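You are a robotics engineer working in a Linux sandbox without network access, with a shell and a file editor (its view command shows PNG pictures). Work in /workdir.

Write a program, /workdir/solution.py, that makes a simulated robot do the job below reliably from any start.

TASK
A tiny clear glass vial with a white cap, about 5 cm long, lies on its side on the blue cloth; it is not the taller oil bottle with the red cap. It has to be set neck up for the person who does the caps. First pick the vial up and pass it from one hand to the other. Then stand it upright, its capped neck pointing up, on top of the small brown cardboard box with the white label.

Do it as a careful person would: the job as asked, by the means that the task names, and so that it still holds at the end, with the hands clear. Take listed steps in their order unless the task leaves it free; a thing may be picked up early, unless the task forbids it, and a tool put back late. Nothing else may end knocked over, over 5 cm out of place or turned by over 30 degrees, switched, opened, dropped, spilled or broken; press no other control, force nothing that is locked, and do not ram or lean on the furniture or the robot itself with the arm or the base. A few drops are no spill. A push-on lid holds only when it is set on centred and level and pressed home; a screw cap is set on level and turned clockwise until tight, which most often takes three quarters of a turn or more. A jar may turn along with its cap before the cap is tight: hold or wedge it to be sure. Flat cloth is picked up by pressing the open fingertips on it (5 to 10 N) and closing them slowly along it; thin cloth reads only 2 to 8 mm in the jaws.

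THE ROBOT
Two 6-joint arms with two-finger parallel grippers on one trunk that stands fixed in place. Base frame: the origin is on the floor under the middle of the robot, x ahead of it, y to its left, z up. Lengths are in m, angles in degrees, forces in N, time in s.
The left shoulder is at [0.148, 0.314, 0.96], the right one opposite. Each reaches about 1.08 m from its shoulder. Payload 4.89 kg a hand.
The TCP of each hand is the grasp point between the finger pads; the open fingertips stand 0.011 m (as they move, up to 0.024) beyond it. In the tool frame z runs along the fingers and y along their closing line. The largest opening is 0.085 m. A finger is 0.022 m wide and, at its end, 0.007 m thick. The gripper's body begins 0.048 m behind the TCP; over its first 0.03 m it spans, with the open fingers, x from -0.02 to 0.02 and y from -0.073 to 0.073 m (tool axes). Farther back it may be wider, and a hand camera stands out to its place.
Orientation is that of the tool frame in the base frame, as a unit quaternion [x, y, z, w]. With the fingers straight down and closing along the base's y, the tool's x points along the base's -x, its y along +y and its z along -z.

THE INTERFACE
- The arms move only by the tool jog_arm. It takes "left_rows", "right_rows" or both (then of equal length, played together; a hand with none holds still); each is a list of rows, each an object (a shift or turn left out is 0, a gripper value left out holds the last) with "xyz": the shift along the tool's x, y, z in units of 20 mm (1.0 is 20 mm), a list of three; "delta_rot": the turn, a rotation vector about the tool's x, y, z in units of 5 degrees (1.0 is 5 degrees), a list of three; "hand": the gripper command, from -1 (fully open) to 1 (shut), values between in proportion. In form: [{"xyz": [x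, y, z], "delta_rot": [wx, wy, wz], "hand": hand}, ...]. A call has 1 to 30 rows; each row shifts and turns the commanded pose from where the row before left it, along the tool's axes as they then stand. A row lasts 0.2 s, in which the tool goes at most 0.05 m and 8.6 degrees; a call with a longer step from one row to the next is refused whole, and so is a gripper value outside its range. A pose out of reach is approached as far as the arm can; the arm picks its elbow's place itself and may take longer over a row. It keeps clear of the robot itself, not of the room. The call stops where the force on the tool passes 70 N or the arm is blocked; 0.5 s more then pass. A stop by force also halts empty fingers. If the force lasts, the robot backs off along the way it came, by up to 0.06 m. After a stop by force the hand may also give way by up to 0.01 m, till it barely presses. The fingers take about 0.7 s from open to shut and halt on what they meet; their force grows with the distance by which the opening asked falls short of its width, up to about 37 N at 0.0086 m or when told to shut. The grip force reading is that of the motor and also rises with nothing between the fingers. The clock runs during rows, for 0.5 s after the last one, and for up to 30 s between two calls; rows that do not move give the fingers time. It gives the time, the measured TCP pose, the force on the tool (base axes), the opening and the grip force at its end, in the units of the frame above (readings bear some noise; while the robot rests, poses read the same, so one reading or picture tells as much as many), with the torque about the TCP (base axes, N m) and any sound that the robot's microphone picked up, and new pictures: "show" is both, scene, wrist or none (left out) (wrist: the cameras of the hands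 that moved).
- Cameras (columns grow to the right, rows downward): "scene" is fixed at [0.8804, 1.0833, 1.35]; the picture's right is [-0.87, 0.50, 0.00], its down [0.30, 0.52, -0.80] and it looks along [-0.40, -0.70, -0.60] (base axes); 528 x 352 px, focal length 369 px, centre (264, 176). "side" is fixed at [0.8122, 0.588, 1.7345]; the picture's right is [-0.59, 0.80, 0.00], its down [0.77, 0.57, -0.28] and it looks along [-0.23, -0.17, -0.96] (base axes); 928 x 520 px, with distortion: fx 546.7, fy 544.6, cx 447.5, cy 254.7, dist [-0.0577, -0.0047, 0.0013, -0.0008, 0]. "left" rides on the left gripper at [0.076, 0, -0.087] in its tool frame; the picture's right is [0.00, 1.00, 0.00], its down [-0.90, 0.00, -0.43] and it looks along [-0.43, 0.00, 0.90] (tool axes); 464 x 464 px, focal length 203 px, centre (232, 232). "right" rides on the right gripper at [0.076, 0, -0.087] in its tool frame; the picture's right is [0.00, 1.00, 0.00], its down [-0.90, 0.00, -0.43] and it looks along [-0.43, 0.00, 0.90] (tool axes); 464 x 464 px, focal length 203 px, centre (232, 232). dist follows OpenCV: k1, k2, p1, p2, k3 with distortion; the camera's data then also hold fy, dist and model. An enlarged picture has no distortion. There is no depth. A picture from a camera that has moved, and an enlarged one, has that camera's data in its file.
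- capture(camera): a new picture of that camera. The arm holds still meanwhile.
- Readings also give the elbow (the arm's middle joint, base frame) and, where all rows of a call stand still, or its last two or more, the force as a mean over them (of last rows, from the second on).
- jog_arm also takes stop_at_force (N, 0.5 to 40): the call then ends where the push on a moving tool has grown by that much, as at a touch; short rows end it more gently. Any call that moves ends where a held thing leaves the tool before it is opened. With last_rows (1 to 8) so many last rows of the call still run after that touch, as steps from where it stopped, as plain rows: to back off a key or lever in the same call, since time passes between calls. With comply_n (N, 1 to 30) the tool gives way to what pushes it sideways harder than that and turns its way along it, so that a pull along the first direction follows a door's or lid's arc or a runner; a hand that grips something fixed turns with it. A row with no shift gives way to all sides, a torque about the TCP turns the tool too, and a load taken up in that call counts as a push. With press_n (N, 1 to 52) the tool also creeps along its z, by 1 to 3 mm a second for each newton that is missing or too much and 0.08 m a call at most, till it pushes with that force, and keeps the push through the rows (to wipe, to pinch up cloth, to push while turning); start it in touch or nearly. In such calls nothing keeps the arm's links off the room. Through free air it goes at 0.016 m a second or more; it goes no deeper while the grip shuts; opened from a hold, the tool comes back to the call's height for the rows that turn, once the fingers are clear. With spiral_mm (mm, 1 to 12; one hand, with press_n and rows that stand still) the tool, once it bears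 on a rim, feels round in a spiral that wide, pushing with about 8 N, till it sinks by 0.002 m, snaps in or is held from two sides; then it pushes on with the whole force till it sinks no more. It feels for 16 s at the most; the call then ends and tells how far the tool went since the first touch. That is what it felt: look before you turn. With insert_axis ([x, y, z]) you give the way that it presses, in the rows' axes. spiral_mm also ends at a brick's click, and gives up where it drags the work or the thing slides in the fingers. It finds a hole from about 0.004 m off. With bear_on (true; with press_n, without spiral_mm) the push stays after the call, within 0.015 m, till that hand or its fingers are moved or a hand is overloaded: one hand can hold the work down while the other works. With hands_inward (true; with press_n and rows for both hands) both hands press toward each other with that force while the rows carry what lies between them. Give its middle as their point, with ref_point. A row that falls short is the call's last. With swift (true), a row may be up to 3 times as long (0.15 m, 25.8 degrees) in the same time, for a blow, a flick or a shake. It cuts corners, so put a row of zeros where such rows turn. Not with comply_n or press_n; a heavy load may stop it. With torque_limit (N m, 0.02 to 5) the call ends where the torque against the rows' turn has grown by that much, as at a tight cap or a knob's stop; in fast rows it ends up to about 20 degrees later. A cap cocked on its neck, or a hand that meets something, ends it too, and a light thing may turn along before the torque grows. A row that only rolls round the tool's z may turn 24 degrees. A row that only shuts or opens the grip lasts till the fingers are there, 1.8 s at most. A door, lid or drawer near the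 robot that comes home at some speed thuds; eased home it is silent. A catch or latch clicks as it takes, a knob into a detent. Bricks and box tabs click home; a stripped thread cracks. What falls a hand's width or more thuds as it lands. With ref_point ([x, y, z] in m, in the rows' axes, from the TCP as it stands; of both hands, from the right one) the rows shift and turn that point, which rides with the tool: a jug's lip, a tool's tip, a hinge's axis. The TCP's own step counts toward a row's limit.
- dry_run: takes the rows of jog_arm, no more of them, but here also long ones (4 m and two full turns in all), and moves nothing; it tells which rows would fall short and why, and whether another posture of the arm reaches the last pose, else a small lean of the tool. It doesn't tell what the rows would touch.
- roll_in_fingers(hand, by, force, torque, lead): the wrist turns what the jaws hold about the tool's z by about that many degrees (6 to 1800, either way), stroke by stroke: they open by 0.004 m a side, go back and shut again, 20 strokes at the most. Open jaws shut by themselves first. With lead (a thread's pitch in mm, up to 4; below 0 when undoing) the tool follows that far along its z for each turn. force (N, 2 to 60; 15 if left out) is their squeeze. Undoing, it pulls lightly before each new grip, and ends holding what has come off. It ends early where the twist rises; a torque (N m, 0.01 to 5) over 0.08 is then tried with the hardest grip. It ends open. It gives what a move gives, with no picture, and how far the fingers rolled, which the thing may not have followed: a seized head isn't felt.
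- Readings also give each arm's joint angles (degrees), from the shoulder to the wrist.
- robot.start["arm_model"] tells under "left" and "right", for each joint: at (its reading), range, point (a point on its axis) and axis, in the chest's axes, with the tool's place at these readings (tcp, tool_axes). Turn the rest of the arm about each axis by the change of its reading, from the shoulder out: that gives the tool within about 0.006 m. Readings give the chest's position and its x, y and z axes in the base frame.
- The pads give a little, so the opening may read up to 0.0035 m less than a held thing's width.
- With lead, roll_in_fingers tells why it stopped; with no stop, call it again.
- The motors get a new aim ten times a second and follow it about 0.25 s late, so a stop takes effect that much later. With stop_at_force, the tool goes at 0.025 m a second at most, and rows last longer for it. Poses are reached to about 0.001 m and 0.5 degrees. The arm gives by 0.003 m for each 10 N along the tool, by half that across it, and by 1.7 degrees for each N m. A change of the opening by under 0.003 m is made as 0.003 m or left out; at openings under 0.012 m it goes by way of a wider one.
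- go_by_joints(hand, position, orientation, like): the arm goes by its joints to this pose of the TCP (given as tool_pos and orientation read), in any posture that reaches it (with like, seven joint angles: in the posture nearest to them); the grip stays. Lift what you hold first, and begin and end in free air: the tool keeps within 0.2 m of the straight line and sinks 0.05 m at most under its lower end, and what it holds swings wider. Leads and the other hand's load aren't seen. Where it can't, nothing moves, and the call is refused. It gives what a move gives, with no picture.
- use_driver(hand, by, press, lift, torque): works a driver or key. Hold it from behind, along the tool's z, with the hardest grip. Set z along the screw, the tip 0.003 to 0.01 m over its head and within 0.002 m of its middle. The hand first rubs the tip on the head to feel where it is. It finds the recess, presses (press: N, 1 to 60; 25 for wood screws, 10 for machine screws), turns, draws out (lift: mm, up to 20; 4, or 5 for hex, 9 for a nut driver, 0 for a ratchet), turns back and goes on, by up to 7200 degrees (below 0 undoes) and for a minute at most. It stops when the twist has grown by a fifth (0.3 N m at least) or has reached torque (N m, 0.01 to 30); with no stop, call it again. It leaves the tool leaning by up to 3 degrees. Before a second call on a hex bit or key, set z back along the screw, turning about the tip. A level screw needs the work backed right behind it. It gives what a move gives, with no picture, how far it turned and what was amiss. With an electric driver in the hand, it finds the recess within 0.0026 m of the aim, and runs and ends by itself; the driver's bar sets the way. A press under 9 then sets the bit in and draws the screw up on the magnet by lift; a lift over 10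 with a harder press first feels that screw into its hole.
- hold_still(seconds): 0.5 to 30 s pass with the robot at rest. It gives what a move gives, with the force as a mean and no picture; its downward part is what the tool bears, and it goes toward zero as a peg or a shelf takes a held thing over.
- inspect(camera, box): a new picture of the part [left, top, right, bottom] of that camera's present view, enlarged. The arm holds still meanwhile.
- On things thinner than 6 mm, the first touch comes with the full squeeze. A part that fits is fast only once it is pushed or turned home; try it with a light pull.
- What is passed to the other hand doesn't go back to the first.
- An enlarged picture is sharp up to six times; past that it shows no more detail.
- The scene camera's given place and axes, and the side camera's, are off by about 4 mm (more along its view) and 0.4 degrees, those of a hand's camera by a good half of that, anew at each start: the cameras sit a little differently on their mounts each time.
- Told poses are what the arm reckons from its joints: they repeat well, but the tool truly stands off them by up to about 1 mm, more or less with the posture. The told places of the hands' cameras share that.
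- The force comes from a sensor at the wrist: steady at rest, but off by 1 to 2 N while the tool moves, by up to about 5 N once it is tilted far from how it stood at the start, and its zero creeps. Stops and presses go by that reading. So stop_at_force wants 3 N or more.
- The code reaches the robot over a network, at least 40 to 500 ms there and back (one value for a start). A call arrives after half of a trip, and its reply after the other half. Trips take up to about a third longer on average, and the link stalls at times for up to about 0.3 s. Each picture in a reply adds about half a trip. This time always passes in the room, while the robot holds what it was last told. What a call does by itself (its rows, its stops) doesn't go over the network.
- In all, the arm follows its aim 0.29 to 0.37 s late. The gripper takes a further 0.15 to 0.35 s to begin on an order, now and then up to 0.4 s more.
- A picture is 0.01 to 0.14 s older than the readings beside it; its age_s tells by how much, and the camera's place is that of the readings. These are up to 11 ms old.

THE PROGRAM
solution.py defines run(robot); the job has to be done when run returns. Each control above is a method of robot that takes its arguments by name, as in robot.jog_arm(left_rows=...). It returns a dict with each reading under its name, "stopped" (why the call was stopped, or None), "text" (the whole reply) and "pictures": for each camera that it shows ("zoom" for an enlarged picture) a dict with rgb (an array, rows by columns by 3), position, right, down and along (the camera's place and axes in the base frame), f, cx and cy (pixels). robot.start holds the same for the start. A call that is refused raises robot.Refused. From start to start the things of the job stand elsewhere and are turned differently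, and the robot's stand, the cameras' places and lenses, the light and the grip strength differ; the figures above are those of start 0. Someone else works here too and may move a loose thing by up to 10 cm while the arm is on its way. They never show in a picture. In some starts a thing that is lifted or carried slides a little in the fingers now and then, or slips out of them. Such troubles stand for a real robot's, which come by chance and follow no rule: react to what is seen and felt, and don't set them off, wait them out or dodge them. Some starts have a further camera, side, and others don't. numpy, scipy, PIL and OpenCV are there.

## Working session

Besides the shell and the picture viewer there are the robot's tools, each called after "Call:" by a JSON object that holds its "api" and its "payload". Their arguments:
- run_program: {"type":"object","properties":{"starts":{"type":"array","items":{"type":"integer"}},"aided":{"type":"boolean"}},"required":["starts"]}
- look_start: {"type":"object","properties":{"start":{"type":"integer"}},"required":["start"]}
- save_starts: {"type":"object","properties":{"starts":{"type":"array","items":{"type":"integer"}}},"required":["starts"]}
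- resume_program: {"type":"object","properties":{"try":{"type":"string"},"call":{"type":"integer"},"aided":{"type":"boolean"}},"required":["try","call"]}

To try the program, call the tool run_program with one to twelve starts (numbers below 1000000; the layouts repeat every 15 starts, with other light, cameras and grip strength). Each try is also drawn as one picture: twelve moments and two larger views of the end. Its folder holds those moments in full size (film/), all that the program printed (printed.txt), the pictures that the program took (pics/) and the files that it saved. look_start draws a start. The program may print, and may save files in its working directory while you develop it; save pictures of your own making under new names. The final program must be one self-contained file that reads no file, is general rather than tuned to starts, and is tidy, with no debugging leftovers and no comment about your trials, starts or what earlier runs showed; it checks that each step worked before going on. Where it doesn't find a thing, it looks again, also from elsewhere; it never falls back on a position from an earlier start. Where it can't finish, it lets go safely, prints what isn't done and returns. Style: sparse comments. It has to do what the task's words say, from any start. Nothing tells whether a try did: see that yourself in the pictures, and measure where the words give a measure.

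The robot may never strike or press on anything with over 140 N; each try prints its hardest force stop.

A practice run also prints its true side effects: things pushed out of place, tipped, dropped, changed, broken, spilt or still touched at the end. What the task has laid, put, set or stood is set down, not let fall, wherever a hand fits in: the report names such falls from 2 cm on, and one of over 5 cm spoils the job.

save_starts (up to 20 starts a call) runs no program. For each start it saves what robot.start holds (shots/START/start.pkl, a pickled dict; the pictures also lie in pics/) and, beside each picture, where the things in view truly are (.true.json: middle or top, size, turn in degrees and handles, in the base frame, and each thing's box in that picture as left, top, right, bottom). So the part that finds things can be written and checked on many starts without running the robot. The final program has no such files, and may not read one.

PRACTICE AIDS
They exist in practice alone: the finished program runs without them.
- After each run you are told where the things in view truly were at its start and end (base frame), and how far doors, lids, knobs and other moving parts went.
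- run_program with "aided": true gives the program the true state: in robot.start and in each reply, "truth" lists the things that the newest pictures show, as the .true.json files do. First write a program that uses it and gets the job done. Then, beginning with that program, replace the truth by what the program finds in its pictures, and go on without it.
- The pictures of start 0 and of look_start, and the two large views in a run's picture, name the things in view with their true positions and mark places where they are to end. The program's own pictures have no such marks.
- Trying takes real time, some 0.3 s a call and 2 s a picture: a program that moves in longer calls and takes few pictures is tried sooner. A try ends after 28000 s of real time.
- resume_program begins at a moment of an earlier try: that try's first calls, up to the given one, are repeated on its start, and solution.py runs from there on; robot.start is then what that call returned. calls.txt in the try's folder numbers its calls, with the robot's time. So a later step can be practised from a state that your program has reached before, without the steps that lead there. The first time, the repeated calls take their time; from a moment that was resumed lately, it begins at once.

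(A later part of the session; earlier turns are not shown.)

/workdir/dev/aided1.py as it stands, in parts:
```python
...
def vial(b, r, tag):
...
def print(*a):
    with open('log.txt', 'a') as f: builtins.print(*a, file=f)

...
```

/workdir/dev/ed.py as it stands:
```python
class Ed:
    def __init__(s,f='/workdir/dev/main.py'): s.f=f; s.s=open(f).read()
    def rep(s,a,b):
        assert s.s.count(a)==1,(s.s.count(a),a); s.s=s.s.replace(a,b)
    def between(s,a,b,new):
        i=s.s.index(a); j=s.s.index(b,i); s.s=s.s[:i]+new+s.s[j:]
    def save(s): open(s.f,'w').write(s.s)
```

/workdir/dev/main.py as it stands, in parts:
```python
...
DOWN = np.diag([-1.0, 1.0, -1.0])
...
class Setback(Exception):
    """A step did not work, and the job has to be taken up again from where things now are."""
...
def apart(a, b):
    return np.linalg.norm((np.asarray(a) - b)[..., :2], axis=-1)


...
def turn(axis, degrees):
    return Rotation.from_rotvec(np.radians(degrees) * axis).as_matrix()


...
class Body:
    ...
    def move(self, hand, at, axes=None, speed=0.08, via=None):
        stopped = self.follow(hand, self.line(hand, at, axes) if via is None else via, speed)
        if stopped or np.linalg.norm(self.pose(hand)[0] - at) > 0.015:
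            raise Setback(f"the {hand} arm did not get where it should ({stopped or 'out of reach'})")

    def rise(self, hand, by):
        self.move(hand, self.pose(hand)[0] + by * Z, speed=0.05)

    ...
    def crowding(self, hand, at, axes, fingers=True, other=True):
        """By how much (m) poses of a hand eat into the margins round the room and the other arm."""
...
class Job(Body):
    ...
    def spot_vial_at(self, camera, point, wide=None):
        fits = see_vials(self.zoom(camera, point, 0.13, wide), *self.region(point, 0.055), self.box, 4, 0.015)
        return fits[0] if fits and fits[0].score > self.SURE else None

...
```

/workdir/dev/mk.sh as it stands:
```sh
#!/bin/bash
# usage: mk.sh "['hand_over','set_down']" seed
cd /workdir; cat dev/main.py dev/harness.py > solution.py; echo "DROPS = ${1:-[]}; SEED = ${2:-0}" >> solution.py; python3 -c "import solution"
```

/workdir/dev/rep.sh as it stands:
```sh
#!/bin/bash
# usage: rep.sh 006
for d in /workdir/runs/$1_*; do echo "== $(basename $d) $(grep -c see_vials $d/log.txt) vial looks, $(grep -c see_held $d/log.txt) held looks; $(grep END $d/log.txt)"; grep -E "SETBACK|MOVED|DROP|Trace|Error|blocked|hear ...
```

```bash
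cd /workdir; n=$(ls runs | tail -1 | cut -c1-3); dev/rep.sh $n
```

```text
== 017_start57 10 vial looks, 2 held looks; END ([1.0, 0.0, 51.0], 0)
### DROP right [0.5616, 0.3784, 0.8333] (array([0.58 , 0.42 , 0.768]), array([0.44676705, 0.8935341 , 0.04467671]), 90)
SETBACK the vial slipped out of the fingers
== 017_start58 7 vial looks, 2 held looks; END ([1.0, 2.0, 51.0], 0)
### DROP right [0.5117, 0.211, 0.893] (array([0.51 , 0.216, 0.836]), array([0., 0., 1.]), 0)
SETBACK the vial slipped out of the fingers
== 017_start59 7 vial looks, 2 held looks; END ([0.0, 0.0, 51.0], 0)
### DROP right [0.5991, 0.016, 0.8916] (array([0.599, 0.022, 0.836]), array([0.        , 0.08662962, 0.99624059]), 6)
SETBACK the vial slipped out of the fingers
== 017_start60 30 vial looks, 1 held looks; END ([32.0, 47.0, 11.0], 0)
### DROP right [0.5754, 0.2303, 0.8845] (array([0.574, 0.238, 0.796]), array([0., 0., 1.]), 1)
SETBACK the vial slipped out of the fingers
SETBACK the hand met something beside the vial
SETBACK the vial is no longer where it was
SETBACK the vial is no longer where it was
SETBACK the vial is no longer where it was
SETBACK the vial is no longer where it was
SETBACK the vial is no longer where it was
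SETBACK the hand met something beside the vial
SETBACK the vial is no longer where it was
SETBACK the vial is no longer where it was
== 017_start62 32 vial looks, 0 held looks; END ([209.0, 423.0, -13.0], 80)
### DROP left [0.7591, 0.6051, 0.8737] (array([0.759, 0.604, 0.772]), array([-0.93356387, -0.31118796,  0.17782169]), 80)
SETBACK the vial slipped out of the fingers
SETBACK the vial is no longer where it was
SETBACK the vial is no longer where it was
SETBACK the vial is no longer where it was
SETBACK the vial is no longer where it was
SETBACK the hand met something beside the vial
SETBACK the vial is no longer where it was
SETBACK the vial is no longer where it was
SETBACK the vial is no longer where it was
SETBACK the vial is no longer where it was
```

```bash
cd /workdir; for s in 60 62; do sed -n '/DROP/,$p' runs/017_start$s/log.txt | grep -E "see_vials|SETBACK|STOP|pick_up" | cut -c1-170 | head -16; echo; done
```

```text
SETBACK the vial slipped out of the fingers
  see_vials #7 0.9s wide [0.5761, 0.2374, 0.7923] [-0.07, 0.02, 1.0] 0.79 [0.71, 0.62, 0.5, 0.34, 0.34] ERR [2.1, -0.6, -3.7]
  see_vials #8 0.3s zoom [0.5733, 0.2379, 0.7931] [0.01, -0.01, 1.0] 0.88 [0.86, 0.54, 0.46] ERR [-0.7, -0.1, -2.9]
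pick_up right edge 0.502 vial ([0.574, 0.238, 0.796], [0.0, 0.0, 1.0])
  see_vials #10 0.3s zoom [0.5745, 0.2361, 0.7893] [0.01, -0.02, 1.0] 0.81 [0.48, 0.38, 0.33] ERR [0.5, -1.9, -6.7]
    jog right 10 t 80.0 [0.575, 0.2359, 0.8328] w 0.0329 F [-0.3, 0.4, 0.9] el [0.315, -0.178] STOP stopped in row 10 (right hand): the force on the tool changed by as mu
SETBACK the hand met something beside the vial
  see_vials #11 0.9s wide [0.5747, 0.2377, 0.7911] [-0.01, -0.01, 1.0] 0.82 [0.78, 0.62, 0.44, 0.41, 0.3] ERR [0.7, -0.3, -4.9]
  see_vials #12 0.2s zoom [0.5742, 0.2379, 0.7885] [0.01, 0.01, 1.0] 0.87 [0.52, 0.5, 0.48] ERR [0.2, -0.1, -7.5]
pick_up right edge 0.502 vial ([0.574, 0.238, 0.796], [0.0, 0.0, 1.0])
  see_vials #14 0.3s zoom [0.5749, 0.238, 0.7995] [-0.05, -0.17, 0.98] 0.66 [0.51, 0.42, 0.42] ERR [0.9, 0.0, 3.5]
SETBACK the vial is no longer where it was
  see_vials #15 0.8s wide [0.5836, 0.236, 0.7891] [-0.24, 0.03, 0.97] 0.81 [0.57, 0.55, 0.54, 0.52, 0.37] ERR [9.6, -2.0, -6.9]
  see_vials #16 0.3s zoom [0.5756, 0.2374, 0.7883] [0.02, -0.01, 1.0] 0.90 [0.8, 0.42, 0.26] ERR [1.6, -0.6, -7.7]
pick_up right edge 0.502 vial ([0.574, 0.238, 0.796], [0.0, 0.0, 1.0])
  see_vials #18 0.3s zoom [0.5748, 0.2382, 0.7938] [-0.0, -0.04, 1.0] 0.69 [0.46, 0.33, 0.18] ERR [0.8, 0.2, -2.2]

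SETBACK the vial slipped out of the fingers
  see_vials #5 0.5s wide [0.7599, 0.6048, 0.7672] [-0.93, -0.36, 0.0] 0.68 [0.41, 0.4, 0.4, 0.33, 0.3] ERR [0.9, 0.8, -4.8]
  see_vials #6 0.2s zoom [0.7616, 0.6052, 0.7639] [-0.94, -0.35, 0.0] 0.82 [0.75, 0.5, 0.42] ERR [2.6, 1.2, -8.1]
pick_up left edge 0.502 vial ([0.759, 0.604, 0.772], [-0.93, -0.31, 0.18])
  see_vials #9 0.2s zoom [0.7608, 0.6057, 0.7655] [-0.95, -0.31, 0.0] 0.56 [0.51, 0.46, 0.42] ERR [1.8, 1.7, -6.5]
SETBACK the vial is no longer where it was
  see_vials #10 0.6s wide [0.7599, 0.6042, 0.7662] [-0.95, -0.31, 0.0] 0.70 [0.45, 0.41, 0.36, 0.35, 0.35] ERR [0.9, 0.2, -5.8]
  see_vials #11 0.2s zoom [0.7609, 0.605, 0.7672] [-0.94, -0.33, 0.0] 0.81 [0.72, 0.48, 0.41] ERR [1.9, 1.0, -4.8]
pick_up left edge 0.502 vial ([0.759, 0.604, 0.772], [-0.93, -0.31, 0.18])
  see_vials #14 0.2s zoom [0.7599, 0.6049, 0.7676] [-0.94, -0.33, 0.0] 0.61 [0.58, 0.44, 0.37] ERR [0.9, 0.9, -4.4]
SETBACK the vial is no longer where it was
  see_vials #15 0.6s wide [0.7597, 0.604, 0.7683] [-0.95, -0.32, 0.0] 0.67 [0.54, 0.4, 0.38, 0.35, 0.35] ERR [0.7, 0.0, -3.7]
  see_vials #16 0.2s zoom [0.7607, 0.6049, 0.7669] [-0.94, -0.34, 0.0] 0.82 [0.58, 0.49, 0.44] ERR [1.7, 0.9, -5.1]
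pick_up left edge 0.502 vial ([0.759, 0.604, 0.772], [-0.93, -0.31, 0.18])
  see_vials #19 0.2s zoom [0.761, 0.6056, 0.7652] [-0.95, -0.32, 0.0] 0.57 [0.52, 0.5, 0.43] ERR [2.0, 1.6, -6.8]
SETBACK the vial is no longer where it was
```

View /workdir/runs/017_start60/film.png

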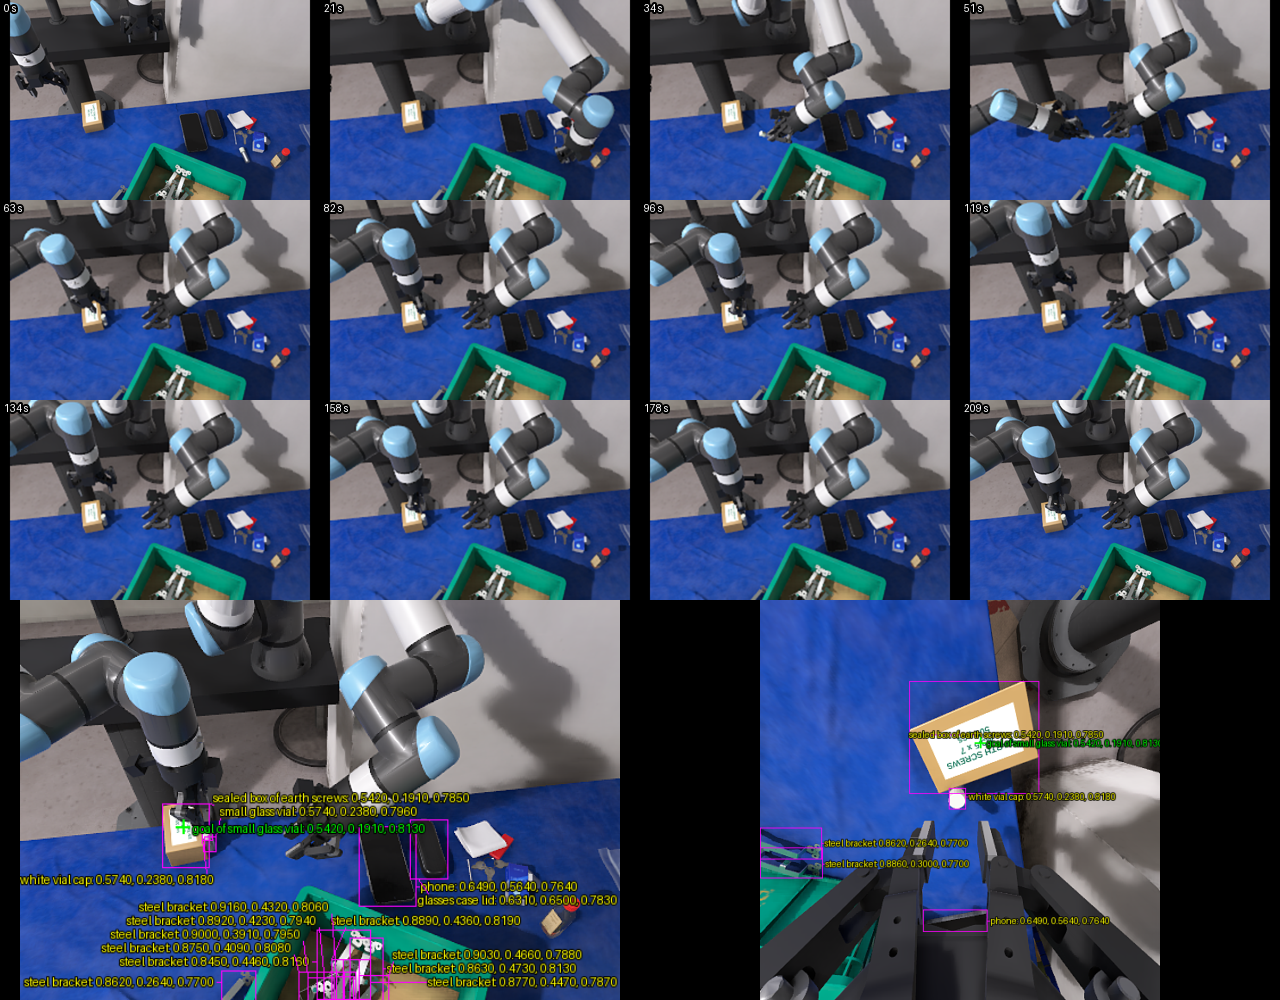

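```bash
cd /workdir/dev; cp main.py main_v6.py; cat > e21.py <<'E'
from ed import Ed
e=Ed()
e.rep('''    def spot_vial_at(self, camera, point, wide=None):''','''    def spot_vial_at(self, camera, point, wide=None, least=SURE):''')
e.rep('''fits[0].score > self.SURE else None''','''fits[0].score > least else None''')
e.rep('''            before, seen = self.vial, self.spot_vial_at(hand, self.vial.at, view)
            if not seen:
''','''            before, seen = self.vial, self.spot_vial_at(hand, self.vial.at, view, least=0.5)
            if seen and seen.score < self.SURE:
                seen = before if apart(seen.at, before.at) < 0.005 else None
            if not seen:
''')
e.rep('''            return [(at, lean @ turn(Z, yaw) @ DOWN, abs(yaw) / 200) for yaw in range(-90, 91, 15)]
''','''            turned = {yaw: lean @ turn(Z, yaw) @ DOWN for yaw in range(-90, 91, 10)}
            return [(at + aside * turned[yaw][:, 0], turned[yaw], abs(yaw) / 200 + 200 * abs(aside))
                    for yaw, aside in product(turned, (0, -0.007, 0.007))]
''')
e.rep('''        dislike += 100 * self.crowding(hand, at + 0.06 * Z, axes, fingers=False, other=False)
''','''        dislike += 100 * self.crowding(hand, at + 0.06 * Z, axes, fingers=False, other=False)
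        for failed_at, failed_axes in self.failed_grasps:
            dislike += 2 * ((apart(at, failed_at) < 0.005) & (np.abs(axes - failed_axes).max((1, 2)) < 0.25))
''')
e.rep('''        self.move(hand, at + 0.05 * Z, axes)
''','''        self.failed_grasps.append((at, axes))
        self.move(hand, at + 0.05 * Z, axes)
''')
e.rep('''> at[2] + 0.005:
                raise Setback("the hand met''','''> at[2] + 0.01:
                raise Setback("the hand met''')
e.rep('''        self.rise(hand, 0.04)

''','''        self.rise(hand, 0.04)
        self.failed_grasps.clear()

''')
e.rep('''        self.giver = None
''','''        self.failed_grasps = []
        self.giver = None
''')
e.save()
E
python3 e21.py; awk 'length>120' main.py; cd ..; dev/mk.sh "['set_down','hand_over']" 5
```

```text
(no output)
```

Call:
{"api": "run_program", "payload": {"starts": [60,62], "aided": true}}

```text
start 60: the program ran to its end; ended at 109 s after 85 calls; force stops 0; side effects: none; picture: runs/018_start60/film.png
truly, at the start (base frame, m): small glass vial middle [0.771, 0.726, 0.768], turned 95.0 degrees; sealed box of earth screws middle [0.542, 0.191, 0.785], turned 6.0 degrees; phone middle [0.649, 0.564, 0.764], turned -89.0 degrees; steel bracket middle [0.862, 0.264, 0.77], turned -45.0 degrees; glasses case lid middle [0.631, 0.65, 0.783], turned to -0.0 degrees (shut 0.0, open 115.0); glasses case middle [0.631, 0.65, 0.767], turned -90.0 degrees; steel bracket middle [0.886, 0.3, 0.77], turned 136.0 degrees; steel bracket middle [0.9, -0.121, 0.781], turned -157.0 degrees
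truly, at the end (base frame, m): small glass vial middle [0.543, 0.192, 0.836], turned 140.0 degrees; sealed box of earth screws middle [0.542, 0.191, 0.785], turned 6.0 degrees; white vial cap middle [0.543, 0.192, 0.858], turned 140.0 degrees; phone middle [0.649, 0.564, 0.764], turned -89.0 degrees; steel bracket middle [0.845, 0.446, 0.816], turned -44.0 degrees; glasses case lid middle [0.631, 0.65, 0.783], turned to -0.0 degrees (shut 0.0, open 115.0); glasses case middle [0.631, 0.65, 0.767], turned -90.0 degrees; steel bracket middle [0.862, 0.264, 0.77], turned -45.0 degrees; steel bracket middle [0.875, 0.409, 0.808], turned -74.0 degrees; steel bracket middle [0.863, 0.473, 0.813], turned -31.0 degrees; steel bracket middle [0.886, 0.3, 0.77], turned 136.0 degrees; steel bracket middle [0.877, 0.447, 0.787], turned -41.0 degrees; steel bracket middle [0.889, 0.436, 0.819], turned -34.0 degrees; steel bracket middle [0.892, 0.423, 0.794], turned -36.0 degrees; steel bracket middle [0.9, 0.391, 0.795], turned -28.0 degrees; steel bracket middle [0.916, 0.432, 0.806], turned -25.0 degrees
truly, parts that move: glasses case lid turns from 0 (shut) to 115 (open) degrees: -0 at the start, -0 to -0 on the way, -0 at the end; door key turns from -35 (shut) to 35 (open) degrees: -0 at the start, -0 to -0 on the way, -0 at the end; padlock key turns from -35 (shut) to 35 (open) degrees: 0 at the start, 0 to 0 on the way, 0 at the end; locker key turns from -35 (shut) to 35 (open) degrees: -0 at the start, -0 to -0 on the way, -0 at the end; red key fob turns from -35 (shut) to 35 (open) degrees: 0 at the start, 0 to 0 on the way, 0 at the end; phone volume key slides from 0 (shut) to 1 (open) mm: -0 at the start, -0 to -0 on the way, -0 at the end; phone power key slides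 from 0 (shut) to 1 (open) mm: -0 at the start, -0 to -0 on the way, -0 at the end
Setback: the vial slipped out of the fingers.
Done: the vial was passed from hand to hand and stands cap up on the box.

start 62: the program ran to its end; ended at 106 s after 87 calls; force stops 0; side effects: none; picture: runs/018_start62/film.png
truly, at the start (base frame, m): small glass vial middle [0.771, 0.726, 0.768], turned 95.0 degrees; sealed box of earth screws middle [0.55, 0.181, 0.785], turned -70.0 degrees; steel bracket middle [0.9, -0.121, 0.781], turned -157.0 degrees; phone middle [0.649, 0.564, 0.764], turned -89.0 degrees; steel bracket middle [0.882, -0.162, 0.774], turned -50.0 degrees; steel bracket middle [0.907, -0.147, 0.802], turned -140.0 degrees; glasses case lid middle [0.631, 0.65, 0.783], turned to -0.0 degrees (shut 0.0, open 115.0); glasses case middle [0.631, 0.65, 0.767], turned -90.0 degrees; steel bracket middle [0.919, -0.161, 0.78], turned -176.0 degrees; steel bracket middle [0.862, 0.264, 0.77], turned -45.0 degrees
truly, at the end (base frame, m): small glass vial middle [0.55, 0.181, 0.836], turned 148.0 degrees; sealed box of earth screws middle [0.55, 0.181, 0.785], turned -70.0 degrees; white vial cap middle [0.55, 0.181, 0.858], turned 148.0 degrees; phone middle [0.649, 0.564, 0.764], turned -89.0 degrees; steel bracket middle [0.845, 0.446, 0.816], turned -44.0 degrees; steel bracket middle [0.862, 0.264, 0.77], turned -45.0 degrees; glasses case lid middle [0.631, 0.65, 0.783], turned to -0.0 degrees (shut 0.0, open 115.0); steel bracket middle [0.875, 0.409, 0.808], turned -74.0 degrees; glasses case middle [0.631, 0.65, 0.767], turned -90.0 degrees; steel bracket middle [0.863, 0.473, 0.813], turned -31.0 degrees; steel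 bracket middle [0.886, 0.3, 0.77], turned 136.0 degrees; steel bracket middle [0.877, 0.447, 0.787], turned -41.0 degrees; steel bracket middle [0.889, 0.436, 0.819], turned -34.0 degrees; steel bracket middle [0.892, 0.423, 0.794], turned -36.0 degrees; steel bracket middle [0.9, 0.391, 0.795], turned -28.0 degrees; steel bracket middle [0.916, 0.432, 0.806], turned -25.0 degrees
truly, parts that move: glasses case lid turns from 0 (shut) to 115 (open) degrees: -0 at the start, -0 to -0 on the way, -0 at the end; door key turns from -35 (shut) to 35 (open) degrees: -0 at the start, -0 to -0 on the way, -0 at the end; padlock key turns from -35 (shut) to 35 (open) degrees: 0 at the start, 0 to 0 on the way, 0 at the end; locker key turns from -35 (shut) to 35 (open) degrees: -0 at the start, -0 to -0 on the way, -0 at the end; red key fob turns from -35 (shut) to 35 (open) degrees: 0 at the start, 0 to 0 on the way, 0 at the end; phone volume key slides from 0 (shut) to 1 (open) mm: -0 at the start, -0 to -0 on the way, -0 at the end; phone power key slides from 0 (shut) to 1 (open) mm: -0 at the start, -0 to -0 on the way, -0 at the end
Setback: the vial slipped out of the fingers.
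Done: the vial was passed from hand to hand and stands cap up on the box.
```

```bash
cd /workdir; n=$(ls runs | tail -1 | cut -c1-3); dev/rep.sh $n
```

```text
== 018_start60 7 vial looks, 3 held looks; END ([1.0, 1.0, 51.0], 0)
### DROP right [0.5786, 0.2275, 0.8843] (array([0.575, 0.27 , 0.786]), array([0., 0., 1.]), 0)
SETBACK the vial slipped out of the fingers
== 018_start62 8 vial looks, 3 held looks; END ([0.0, 0.0, 51.0], 0)
### DROP left [0.7588, 0.6055, 0.8729] (array([0.755, 0.603, 0.772]), array([-0.90443126, -0.36177251,  0.22610782]), 79)
SETBACK the vial slipped out of the fingers
```

```bash
cd /workdir; cp dev/main.py solution.py; python3 -m pyflakes solution.py 2>&1 | head; python3 - <<'E'
import ast,re
s=open('/workdir/solution.py').read()
t=ast.parse(s)
names=[n.name for n in ast.walk(t) if isinstance(n,(ast.FunctionDef,ast.ClassDef))]+re.findall(r'\b[A-Z][A-Z_]{2,}\b',s)+re.findall(r'self\.(\w+) =',s)
print('used once:',sorted({n for n in names if len(re.findall(r'\b'+n+r'\b',s))<2}))
print(re.findall(r'truth|open\(|pickle|print\(',s))
print([(100005+k*10006,(100005+k*10006)%15) for k in range(30)])
E
```

```text
python3.13: No module named pyflakes
used once: ['TCP', 'run']
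['print(', 'print(', 'print(', 'print(', 'print(']
[(100005, 0), (110011, 1), (120017, 2), (130023, 3), (140029, 4), (150035, 5), (160041, 6), (170047, 7), (180053, 8), (190059, 9), (200065, 10), (210071, 11), (220077, 12), (230083, 13), (240089, 14), (250095, 0), (260101, 1), (270107, 2), (280113, 3), (290119, 4), (300125, 5), (310131, 6), (320137, 7), (330143, 8), (340149, 9), (350155, 10), (360161, 11), (370167, 12), (380173, 13), (390179, 14)]
```

Call:
{"api": "run_program", "payload": {"starts": [100005]}}

```text
start 100005: the program ran to its end; ended at 100 s after 56 calls; force stops 0; side effects: none; picture: runs/019_start100005/film.png
truly, at the start (base frame, m): small glass vial middle [0.771, 0.726, 0.768], turned 95.0 degrees; sealed box of earth screws middle [0.542, 0.191, 0.785], turned 6.0 degrees; phone middle [0.649, 0.564, 0.764], turned -89.0 degrees; glasses case lid middle [0.631, 0.65, 0.783], turned to -0.0 degrees (shut 0.0, open 115.0); glasses case middle [0.631, 0.65, 0.767], turned -90.0 degrees; steel bracket middle [0.9, -0.121, 0.781], turned -157.0 degrees; steel bracket middle [0.882, -0.162, 0.774], turned -50.0 degrees; steel bracket middle [0.907, -0.147, 0.802], turned -140.0 degrees; steel bracket middle [0.919, -0.161, 0.78], turned -176.0 degrees; steel bracket middle [0.862, 0.264, 0.77], turned -45.0 degrees
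truly, at the end (base frame, m): small glass vial middle [0.542, 0.193, 0.836], turned 153.0 degrees; sealed box of earth screws middle [0.542, 0.191, 0.785], turned 6.0 degrees; white vial cap middle [0.542, 0.193, 0.858], turned 153.0 degrees; phone middle [0.649, 0.564, 0.764], turned -89.0 degrees; steel bracket middle [0.845, 0.446, 0.816], turned -44.0 degrees; glasses case lid middle [0.631, 0.65, 0.783], turned to -0.0 degrees (shut 0.0, open 115.0); glasses case middle [0.631, 0.65, 0.767], turned -90.0 degrees; steel bracket middle [0.862, 0.264, 0.77], turned -45.0 degrees; steel bracket middle [0.875, 0.409, 0.808], turned -74.0 degrees; steel bracket middle [0.863, 0.473, 0.813], turned -31.0 degrees; steel bracket middle [0.886, 0.3, 0.77], turned 136.0 degrees; steel bracket middle [0.877, 0.447, 0.787], turned -41.0 degrees; steel bracket middle [0.889, 0.436, 0.819], turned -34.0 degrees; steel bracket middle [0.892, 0.423, 0.794], turned -36.0 degrees; steel bracket middle [0.9, 0.391, 0.795], turned -28.0 degrees; steel bracket middle [0.916, 0.432, 0.806], turned -25.0 degrees
truly, parts that move: glasses case lid turns from 0 (shut) to 115 (open) degrees: -0 at the start, -0 to -0 on the way, -0 at the end; door key turns from -35 (shut) to 35 (open) degrees: -0 at the start, -0 to -0 on the way, -0 at the end; padlock key turns from -35 (shut) to 35 (open) degrees: 0 at the start, 0 to 0 on the way, 0 at the end; locker key turns from -35 (shut) to 35 (open) degrees: -0 at the start, -0 to -0 on the way, -0 at the end; red key fob turns from -35 (shut) to 35 (open) degrees: 0 at the start, 0 to 0 on the way, 0 at the end
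Done: the vial was passed from hand to hand and stands cap up on the box.
```

View /workdir/runs/019_start100005/film.png

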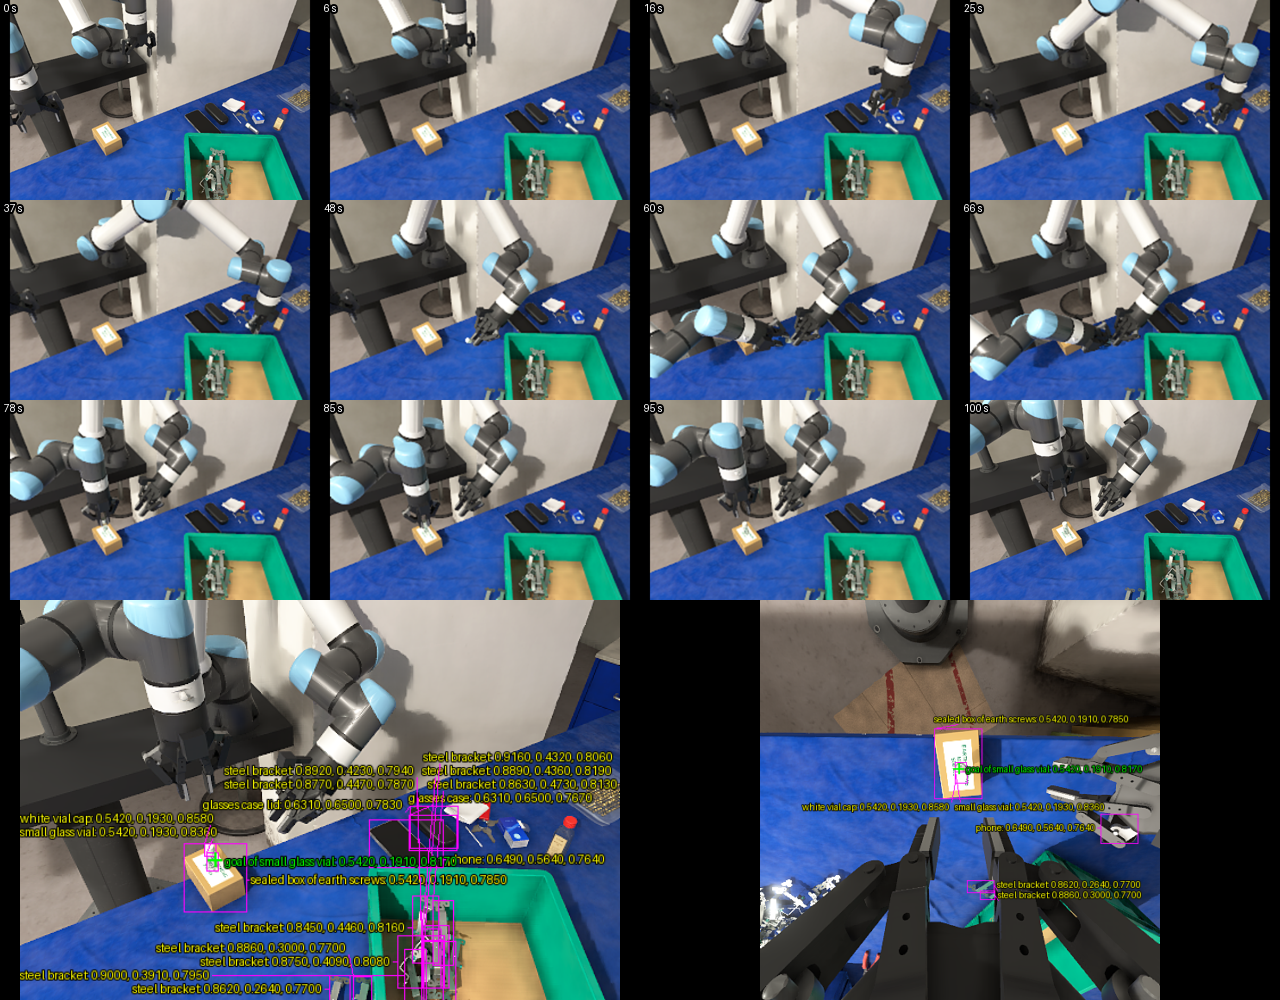

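Call:
{"api": "run_program", "payload": {"starts": [110011,120017,130023,140029,150035,160041,170047]}}

```text
start 110011: the program ran to its end; ended at 75 s after 59 calls; force stops 0; side effects: none; picture: runs/020_start110011/film.png
truly, at the start (base frame, m): small glass vial middle [0.671, 0.726, 0.768], turned 95.0 degrees; sealed box of earth screws middle [0.506, 0.208, 0.785], turned -53.0 degrees; glasses case lid middle [0.531, 0.65, 0.783], turned to -0.0 degrees (shut 0.0, open 115.0); glasses case middle [0.531, 0.65, 0.767], turned -90.0 degrees; folded tissue middle [0.516, 0.762, 0.766], its own corners [[0.476, 0.789, 0.76], [0.475, 0.787, 0.761], [0.475, 0.785, 0.761], [0.479, 0.79, 0.762]], 27% lying open; phone middle [0.549, 0.564, 0.764], turned -89.0 degrees; padlock key middle [0.575, 0.738, 0.761], turned to 0.0 degrees (shut -35.0, open 35.0); cotton swab middle [0.589, 0.718, 0.762], turned 170.0 degrees; key bunch middle [0.572, 0.762, 0.763], turned -90.0 degrees; red key fob middle [0.541, 0.797, 0.764], turned to 0.0 degrees (shut -35.0, open 35.0); door key middle [0.602, 0.752, 0.761], turned to -0.0 degrees (shut -35.0, open 35.0); locker key middle [0.578, 0.79, 0.761], turned to -0.0 degrees (shut -35.0, open 35.0); white vial cap middle [0.649, 0.724, 0.768], turned 95.0 degrees; plaster box middle [0.63, 0.805, 0.77], turned -111.0 degrees; steel bracket middle [0.8, -0.121, 0.781], turned -157.0 degrees; red bottle cap middle [0.714, 0.822, 0.86], turned 14.0 degrees
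truly, at the end (base frame, m): small glass vial middle [0.506, 0.211, 0.836], turned 152.0 degrees; sealed box of earth screws middle [0.506, 0.208, 0.785], turned -53.0 degrees; white vial cap middle [0.506, 0.211, 0.858], turned 152.0 degrees; phone middle [0.549, 0.564, 0.764], turned -89.0 degrees; steel bracket middle [0.745, 0.446, 0.816], turned -44.0 degrees; steel bracket middle [0.775, 0.409, 0.808], turned -74.0 degrees; steel bracket middle [0.762, 0.264, 0.77], turned -45.0 degrees; steel bracket middle [0.763, 0.473, 0.813], turned -31.0 degrees; steel bracket middle [0.777, 0.447, 0.787], turned -41.0 degrees; steel bracket middle [0.789, 0.436, 0.819], turned -34.0 degrees; steel bracket middle [0.786, 0.3, 0.77], turned 136.0 degrees; steel bracket middle [0.792, 0.423, 0.794], turned -36.0 degrees; steel bracket middle [0.8, 0.391, 0.795], turned -28.0 degrees; glasses case lid middle [0.531, 0.65, 0.783], turned to -0.0 degrees (shut 0.0, open 115.0); glasses case middle [0.531, 0.65, 0.767], turned -90.0 degrees; steel bracket middle [0.816, 0.432, 0.806], turned -25.0 degrees
truly, parts that move: glasses case lid turns from 0 (shut) to 115 (open) degrees: -0 at the start, -0 to -0 on the way, -0 at the end; padlock key turns from -35 (shut) to 35 (open) degrees: 0 at the start, 0 to 0 on the way, 0 at the end; red key fob turns from -35 (shut) to 35 (open) degrees: 0 at the start, 0 to 0 on the way, 0 at the end; door key turns from -35 (shut) to 35 (open) degrees: -0 at the start, -0 to -0 on the way, -0 at the end; locker key turns from -35 (shut) to 35 (open) degrees: -0 at the start, -0 to -0 on the way, -0 at the end; phone volume key slides from 0 (shut) to 1 (open) mm: -0 at the start, -0 to -0 on the way, -0 at the end
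Done: the vial was passed from hand to hand and stands cap up on the box.

start 120017: the program ran to its end; ended at 72 s after 56 calls; force stops 0; side effects: none; picture: runs/020_start120017/film.png
truly, at the start (base frame, m): small glass vial middle [0.771, 0.726, 0.768], turned 95.0 degrees; sealed box of earth screws middle [0.55, 0.181, 0.785], turned -70.0 degrees; phone middle [0.649, 0.564, 0.764], turned -90.0 degrees; glasses case lid middle [0.632, 0.65, 0.783], turned to -0.0 degrees (shut 0.0, open 115.0); glasses case middle [0.632, 0.65, 0.767], turned -91.0 degrees
truly, at the end (base frame, m): small glass vial middle [0.549, 0.183, 0.836], turned 152.0 degrees; sealed box of earth screws middle [0.55, 0.181, 0.785], turned -70.0 degrees; white vial cap middle [0.549, 0.183, 0.858], turned 152.0 degrees; phone middle [0.649, 0.564, 0.764], turned -90.0 degrees; steel bracket middle [0.845, 0.446, 0.816], turned -44.0 degrees; steel bracket middle [0.862, 0.264, 0.77], turned -45.0 degrees; glasses case lid middle [0.632, 0.65, 0.783], turned to -0.0 degrees (shut 0.0, open 115.0); steel bracket middle [0.875, 0.409, 0.808], turned -74.0 degrees; glasses case middle [0.632, 0.65, 0.767], turned -91.0 degrees; steel bracket middle [0.863, 0.473, 0.813], turned -31.0 degrees; steel bracket middle [0.887, 0.3, 0.77], turned 136.0 degrees; steel bracket middle [0.877, 0.447, 0.787], turned -41.0 degrees; steel bracket middle [0.889, 0.436, 0.819], turned -34.0 degrees; steel bracket middle [0.892, 0.423, 0.794], turned -36.0 degrees; steel bracket middle [0.9, 0.391, 0.795], turned -28.0 degrees; steel bracket middle [0.916, 0.432, 0.806], turned -25.0 degrees
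truly, parts that move: glasses case lid turns from 0 (shut) to 115 (open) degrees: -0 at the start, -0 to -0 on the way, -0 at the end; door key turns from -35 (shut) to 35 (open) degrees: -0 at the start, -0 to -0 on the way, -0 at the end; padlock key turns from -35 (shut) to 35 (open) degrees: 0 at the start, 0 to 0 on the way, 0 at the end; locker key turns from -35 (shut) to 35 (open) degrees: -0 at the start, -0 to -0 on the way, -0 at the end; red key fob turns from -35 (shut) to 35 (open) degrees: 0 at the start, 0 to 0 on the way, 0 at the end
Done: the vial was passed from hand to hand and stands cap up on the box.

start 130023: the program ran to its end; ended at 79 s after 68 calls; force stops 0; side effects: none; picture: runs/020_start130023/film.png
truly, at the start (base frame, m): small glass vial middle [0.721, 0.726, 0.768], turned 95.0 degrees; sealed box of earth screws middle [0.627, 0.057, 0.785], turned 0.0 degrees; phone middle [0.599, 0.564, 0.764], turned -89.0 degrees; glasses case lid middle [0.581, 0.65, 0.783], turned to -0.0 degrees (shut 0.0, open 115.0); steel bracket middle [0.812, 0.264, 0.77], turned -45.0 degrees; glasses case middle [0.581, 0.65, 0.767], turned -90.0 degrees; steel bracket middle [0.85, -0.121, 0.781], turned -157.0 degrees; steel bracket middle [0.857, -0.147, 0.802], turned -140.0 degrees; steel bracket middle [0.832, -0.162, 0.774], turned -50.0 degrees; steel bracket middle [0.836, 0.3, 0.77], turned 136.0 degrees; steel bracket middle [0.869, -0.161, 0.78], turned -176.0 degrees; steel bracket middle [0.893, -0.137, 0.77], turned -107.0 degrees; folded tissue middle [0.566, 0.762, 0.766], its own corners [[0.526, 0.789, 0.76], [0.525, 0.787, 0.761], [0.525, 0.785, 0.761], [0.529, 0.79, 0.762]], 27% lying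 open; steel bracket middle [0.884, -0.18, 0.793], turned -23.0 degrees
truly, at the end (base frame, m): small glass vial middle [0.627, 0.059, 0.836], turned 155.0 degrees; sealed box of earth screws middle [0.627, 0.057, 0.785], turned 0.0 degrees; white vial cap middle [0.627, 0.059, 0.858], turned 155.0 degrees; steel bracket middle [0.812, 0.264, 0.77], turned -45.0 degrees; steel bracket middle [0.836, 0.3, 0.77], turned 136.0 degrees; steel bracket middle [0.825, 0.409, 0.808], turned -74.0 degrees; steel bracket middle [0.795, 0.446, 0.816], turned -44.0 degrees; steel bracket middle [0.85, 0.391, 0.795], turned -28.0 degrees; steel bracket middle [0.842, 0.423, 0.794], turned -36.0 degrees; steel bracket middle [0.839, 0.436, 0.819], turned -34.0 degrees; steel bracket middle [0.827, 0.447, 0.787], turned -41.0 degrees; steel bracket middle [0.813, 0.473, 0.813], turned -31.0 degrees; steel bracket middle [0.866, 0.432, 0.806], turned -25.0 degrees; steel bracket middle [0.853, 0.466, 0.788], turned -50.0 degrees; steel bracket middle [0.85, -0.121, 0.781], turned -157.0 degrees; phone middle [0.599, 0.564, 0.764], turned -89.0 degrees
truly, parts that move: glasses case lid turns from 0 (shut) to 115 (open) degrees: -0 at the start, -0 to -0 on the way, -0 at the end; door key turns from -35 (shut) to 35 (open) degrees: -0 at the start, -0 to -0 on the way, -0 at the end; padlock key turns from -35 (shut) to 35 (open) degrees: 0 at the start, 0 to 0 on the way, 0 at the end; locker key turns from -35 (shut) to 35 (open) degrees: -0 at the start, -0 to -0 on the way, -0 at the end; red key fob turns from -35 (shut) to 35 (open) degrees: 0 at the start, 0 to 0 on the way, 0 at the end
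Done: the vial was passed from hand to hand and stands cap up on the box.

start 140029: the program ran to its end; ended at 70 s after 57 calls; force stops 0; side effects: none; picture: runs/020_start140029/film.png
truly, at the start (base frame, m): small glass vial middle [0.721, 0.726, 0.768], turned 95.0 degrees; sealed box of earth screws middle [0.501, 0.235, 0.785], turned 91.0 degrees; phone middle [0.599, 0.564, 0.764], turned -90.0 degrees; glasses case lid middle [0.582, 0.65, 0.783], turned to -0.0 degrees (shut 0.0, open 115.0); glasses case middle [0.582, 0.65, 0.767], turned -91.0 degrees; steel bracket middle [0.85, -0.122, 0.781], turned -157.0 degrees; steel bracket middle [0.857, -0.148, 0.802], turned -140.0 degrees; steel bracket middle [0.832, -0.162, 0.774], turned -50.0 degrees; steel bracket middle [0.812, 0.264, 0.77], turned -45.0 degrees; steel bracket middle [0.869, -0.162, 0.78], turned -176.0 degrees
truly, at the end (base frame, m): small glass vial middle [0.501, 0.235, 0.836], turned 153.0 degrees; sealed box of earth screws middle [0.501, 0.235, 0.785], turned 91.0 degrees; white vial cap middle [0.501, 0.235, 0.858], turned 153.0 degrees; phone middle [0.599, 0.564, 0.764], turned -90.0 degrees; glasses case lid middle [0.582, 0.65, 0.783], turned to -0.0 degrees (shut 0.0, open 115.0); glasses case middle [0.582, 0.65, 0.767], turned -91.0 degrees; steel bracket middle [0.795, 0.446, 0.816], turned -44.0 degrees; steel bracket middle [0.813, 0.473, 0.813], turned -31.0 degrees; steel bracket middle [0.825, 0.409, 0.808], turned -74.0 degrees; steel bracket middle [0.827, 0.447, 0.787], turned -41.0 degrees; steel bracket middle [0.839, 0.436, 0.819], turned -34.0 degrees; steel bracket middle [0.812, 0.264, 0.77], turned -45.0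 degrees; steel bracket middle [0.842, 0.423, 0.794], turned -36.0 degrees; steel bracket middle [0.837, 0.3, 0.77], turned 136.0 degrees; steel bracket middle [0.85, 0.391, 0.795], turned -28.0 degrees; steel bracket middle [0.853, 0.466, 0.788], turned -50.0 degrees
truly, parts that move: glasses case lid turns from 0 (shut) to 115 (open) degrees: -0 at the start, -0 to -0 on the way, -0 at the end; door key turns from -35 (shut) to 35 (open) degrees: -0 at the start, -0 to -0 on the way, -0 at the end; padlock key turns from -35 (shut) to 35 (open) degrees: 0 at the start, 0 to 0 on the way, 0 at the end; locker key turns from -35 (shut) to 35 (open) degrees: -0 at the start, -0 to -0 on the way, -0 at the end; red key fob turns from -35 (shut) to 35 (open) degrees: 0 at the start, 0 to 0 on the way, 0 at the end; phone volume key slides from 0 (shut) to 1 (open) mm: -0 at the start, -0 to -0 on the way, -0 at the end
Done: the vial was passed from hand to hand and stands cap up on the box.

start 150035: the program ran to its end; ended at 76 s after 60 calls; force stops 0; side effects: none; picture: runs/020_start150035/film.png
truly, at the start (base frame, m): small glass vial middle [0.671, 0.726, 0.768], turned 95.0 degrees; sealed box of earth screws middle [0.511, 0.227, 0.785], turned -80.0 degrees; glasses case lid middle [0.532, 0.65, 0.783], turned to -0.0 degrees (shut 0.0, open 115.0); phone middle [0.549, 0.564, 0.764], turned -90.0 degrees; glasses case middle [0.532, 0.65, 0.767], turned -91.0 degrees; cotton swab middle [0.59, 0.718, 0.762], turned 170.0 degrees; padlock key middle [0.576, 0.738, 0.761], turned to 0.0 degrees (shut -35.0, open 35.0); folded tissue middle [0.517, 0.761, 0.766], its own corners [[0.476, 0.789, 0.76], [0.475, 0.787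, 0.761], [0.475, 0.785, 0.761], [0.479, 0.79, 0.762]], 27% lying open; white vial cap middle [0.649, 0.724, 0.768], turned 95.0 degrees; steel bracket middle [0.745, 0.446, 0.816], turned -44.0 degrees; key bunch middle [0.572, 0.762, 0.763], turned -90.0 degrees; door key middle [0.602, 0.752, 0.761], turned to -0.0 degrees (shut -35.0, open 35.0); steel bracket middle [0.763, 0.473, 0.813], turned -31.0 degrees; red key fob middle [0.541, 0.797, 0.764], turned to 0.0 degrees (shut -35.0, open 35.0); locker key middle [0.578, 0.789, 0.761], turned to -0.0 degrees (shut -35.0, open 35.0); plaster box middle [0.63, 0.805, 0.77], turned -111.0 degrees
truly, at the end (base frame, m): small glass vial middle [0.511, 0.228, 0.836], turned 152.0 degrees; sealed box of earth screws middle [0.511, 0.227, 0.785], turned -80.0 degrees; white vial cap middle [0.511, 0.228, 0.858], turned 152.0 degrees; phone middle [0.549, 0.564, 0.764], turned -90.0 degrees; steel bracket middle [0.745, 0.446, 0.816], turned -44.0 degrees; steel bracket middle [0.775, 0.409, 0.808], turned -74.0 degrees; steel bracket middle [0.763, 0.473, 0.813], turned -31.0 degrees; glasses case lid middle [0.532, 0.65, 0.783], turned to -0.0 degrees (shut 0.0, open 115.0); steel bracket middle [0.777, 0.447, 0.787], turned -41.0 degrees; steel bracket middle [0.789, 0.436, 0.819], turned -34.0 degrees; steel bracket middle [0.762, 0.264, 0.77], turned -45.0 degrees; glasses case middle [0.532, 0.65, 0.767], turned -91.0 degrees; steel bracket middle [0.792, 0.423, 0.794], turned -36.0 degrees; steel bracket middle [0.787, 0.3, 0.77], turned 136.0 degrees; steel bracket middle [0.8, 0.391, 0.795], turned -28.0 degrees; steel bracket middle [0.803, 0.466, 0.788], turned -50.0 degrees
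truly, parts that move: glasses case lid turns from 0 (shut) to 115 (open) degrees: -0 at the start, -0 to -0 on the way, -0 at the end; padlock key turns from -35 (shut) to 35 (open) degrees: 0 at the start, 0 to 0 on the way, 0 at the end; door key turns from -35 (shut) to 35 (open) degrees: -0 at the start, -0 to -0 on the way, -0 at the end; red key fob turns from -35 (shut) to 35 (open) degrees: 0 at the start, 0 to 0 on the way, 0 at the end; locker key turns from -35 (shut) to 35 (open) degrees: -0 at the start, -0 to -0 on the way, -0 at the end; phone volume key slides from 0 (shut) to 1 (open) mm: -0 at the start, -0 to -0 on the way, -0 at the end; phone power key slides from 0 (shut) to 1 (open) mm: -0 at the start, -0 to -0 on the way, -0 at the end
Done: the vial was passed from hand to hand and stands cap up on the box.

start 160041: the program ran to its end; ended at 73 s after 56 calls; force stops 0; side effects: none; picture: runs/020_start160041/film.png
truly, at the start (base frame, m): small glass vial middle [0.771, 0.726, 0.768], turned 95.0 degrees; sealed box of earth screws middle [0.541, 0.087, 0.785], turned 78.0 degrees; phone middle [0.649, 0.564, 0.764], turned -90.0 degrees; glasses case lid middle [0.632, 0.65, 0.783], turned to -0.0 degrees (shut 0.0, open 115.0); glasses case middle [0.632, 0.65, 0.767], turned -91.0 degrees; steel bracket middle [0.862, 0.264, 0.77], turned -45.0 degrees
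truly, at the end (base frame, m): small glass vial middle [0.541, 0.086, 0.836], turned 153.0 degrees; sealed box of earth screws middle [0.541, 0.087, 0.785], turned 78.0 degrees; white vial cap middle [0.541, 0.086, 0.858], turned 153.0 degrees; steel bracket middle [0.862, 0.264, 0.77], turned -45.0 degrees; phone middle [0.649, 0.564, 0.764], turned -90.0 degrees; steel bracket middle [0.887, 0.3, 0.77], turned 136.0 degrees; steel bracket middle [0.845, 0.446, 0.816], turned -44.0 degrees; steel bracket middle [0.875, 0.409, 0.808], turned -74.0 degrees; steel bracket middle [0.9, 0.391, 0.795], turned -28.0 degrees; steel bracket middle [0.863, 0.473, 0.813], turned -31.0 degrees; steel bracket middle [0.892, 0.423, 0.794], turned -36.0 degrees; steel bracket middle [0.889, 0.436, 0.819], turned -34.0 degrees; steel bracket middle [0.877, 0.447, 0.787], turned -41.0 degrees; steel bracket middle [0.916, 0.432, 0.806], turned -25.0 degrees; glasses case lid middle [0.632, 0.65, 0.783], turned to -0.0 degrees (shut 0.0, open 115.0); glasses case middle [0.632, 0.65, 0.767], turned -91.0 degrees
truly, parts that move: glasses case lid turns from 0 (shut) to 115 (open) degrees: -0 at the start, -0 to -0 on the way, -0 at the end; door key turns from -35 (shut) to 35 (open) degrees: -0 at the start, -0 to -0 on the way, -0 at the end; padlock key turns from -35 (shut) to 35 (open) degrees: 0 at the start, 0 to 0 on the way, 0 at the end; locker key turns from -35 (shut) to 35 (open) degrees: -0 at the start, -0 to -0 on the way, -0 at the end; red key fob turns from -35 (shut) to 35 (open) degrees: 0 at the start, 0 to 0 on the way, 0 at the end
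Done: the vial was passed from hand to hand and stands cap up on the box.

start 170047: the program ran to its end; ended at 89 s after 57 calls; force stops 0; side effects: none; picture: runs/020_start170047/film.png
truly, at the start (base frame, m): small glass vial middle [0.671, 0.726, 0.768], turned 95.0 degrees; sealed box of earth screws middle [0.463, 0.227, 0.785], turned -55.0 degrees; phone middle [0.549, 0.564, 0.764], turned -90.0 degrees; glasses case lid middle [0.532, 0.65, 0.783], turned to -0.0 degrees (shut 0.0, open 115.0); glasses case middle [0.532, 0.65, 0.767], turned -91.0 degrees; steel bracket middle [0.8, -0.122, 0.781], turned -157.0 degrees; steel bracket middle [0.807, -0.148, 0.802], turned -140.0 degrees; steel bracket middle [0.782, -0.162, 0.774], turned -50.0 degrees; steel bracket middle [0.819, -0.162, 0.78], turned -176.0 degrees; folded tissue middle [0.517, 0.761, 0.766], its own corners [[0.476, 0.789, 0.76], [0.475, 0.787, 0.761], [0.475, 0.785, 0.761], [0.479, 0.79, 0.762]], 27% lying open; steel bracket middle [0.834, -0.18, 0.793], turned -23.0 degrees; steel bracket middle [0.762, 0.264, 0.77], turned -45.0 degrees; steel bracket middle [0.843, -0.137, 0.77], turned -107.0 degrees; cotton swab middle [0.59, 0.718, 0.762], turned 170.0 degrees; padlock key middle [0.576, 0.738, 0.761], turned to 0.0 degrees (shut -35.0, open 35.0)
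truly, at the end (base frame, m): small glass vial middle [0.464, 0.229, 0.836], turned 153.0 degrees; sealed box of earth screws middle [0.463, 0.227, 0.785], turned -55.0 degrees; white vial cap middle [0.464, 0.229, 0.858], turned 153.0 degrees; phone middle [0.549, 0.564, 0.764], turned -90.0 degrees; steel bracket middle [0.745, 0.446, 0.816], turned -44.0 degrees; glasses case lid middle [0.532, 0.65, 0.783], turned to -0.0 degrees (shut 0.0, open 115.0); glasses case middle [0.532, 0.65, 0.767], turned -91.0 degrees; steel bracket middle [0.775, 0.409, 0.808], turned -74.0 degrees; steel bracket middle [0.763, 0.473, 0.813], turned -31.0 degrees; steel bracket middle [0.777, 0.447, 0.787], turned -41.0 degrees; steel bracket middle [0.762, 0.264, 0.77], turned -45.0 degrees; steel bracket middle [0.789, 0.436, 0.819], turned -34.0 degrees; steel bracket middle [0.792, 0.423, 0.794], turned -36.0 degrees; steel bracket middle [0.787, 0.3, 0.77], turned 136.0 degrees; steel bracket middle [0.8, 0.391, 0.795], turned -28.0 degrees; steel bracket middle [0.803, 0.466, 0.788], turned -50.0 degrees
truly, parts that move: glasses case lid turns from 0 (shut) to 115 (open) degrees: -0 at the start, -0 to -0 on the way, -0 at the end; padlock key turns from -35 (shut) to 35 (open) degrees: 0 at the start, 0 to 0 on the way, 0 at the end; door key turns from -35 (shut) to 35 (open) degrees: -0 at the start, -0 to -0 on the way, -0 at the end; locker key turns from -35 (shut) to 35 (open) degrees: -0 at the start, -0 to -0 on the way, -0 at the end; red key fob turns from -35 (shut) to 35 (open) degrees: 0 at the start, 0 to 0 on the way, 0 at the end
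Done: the vial was passed from hand to hand and stands cap up on the box.
```

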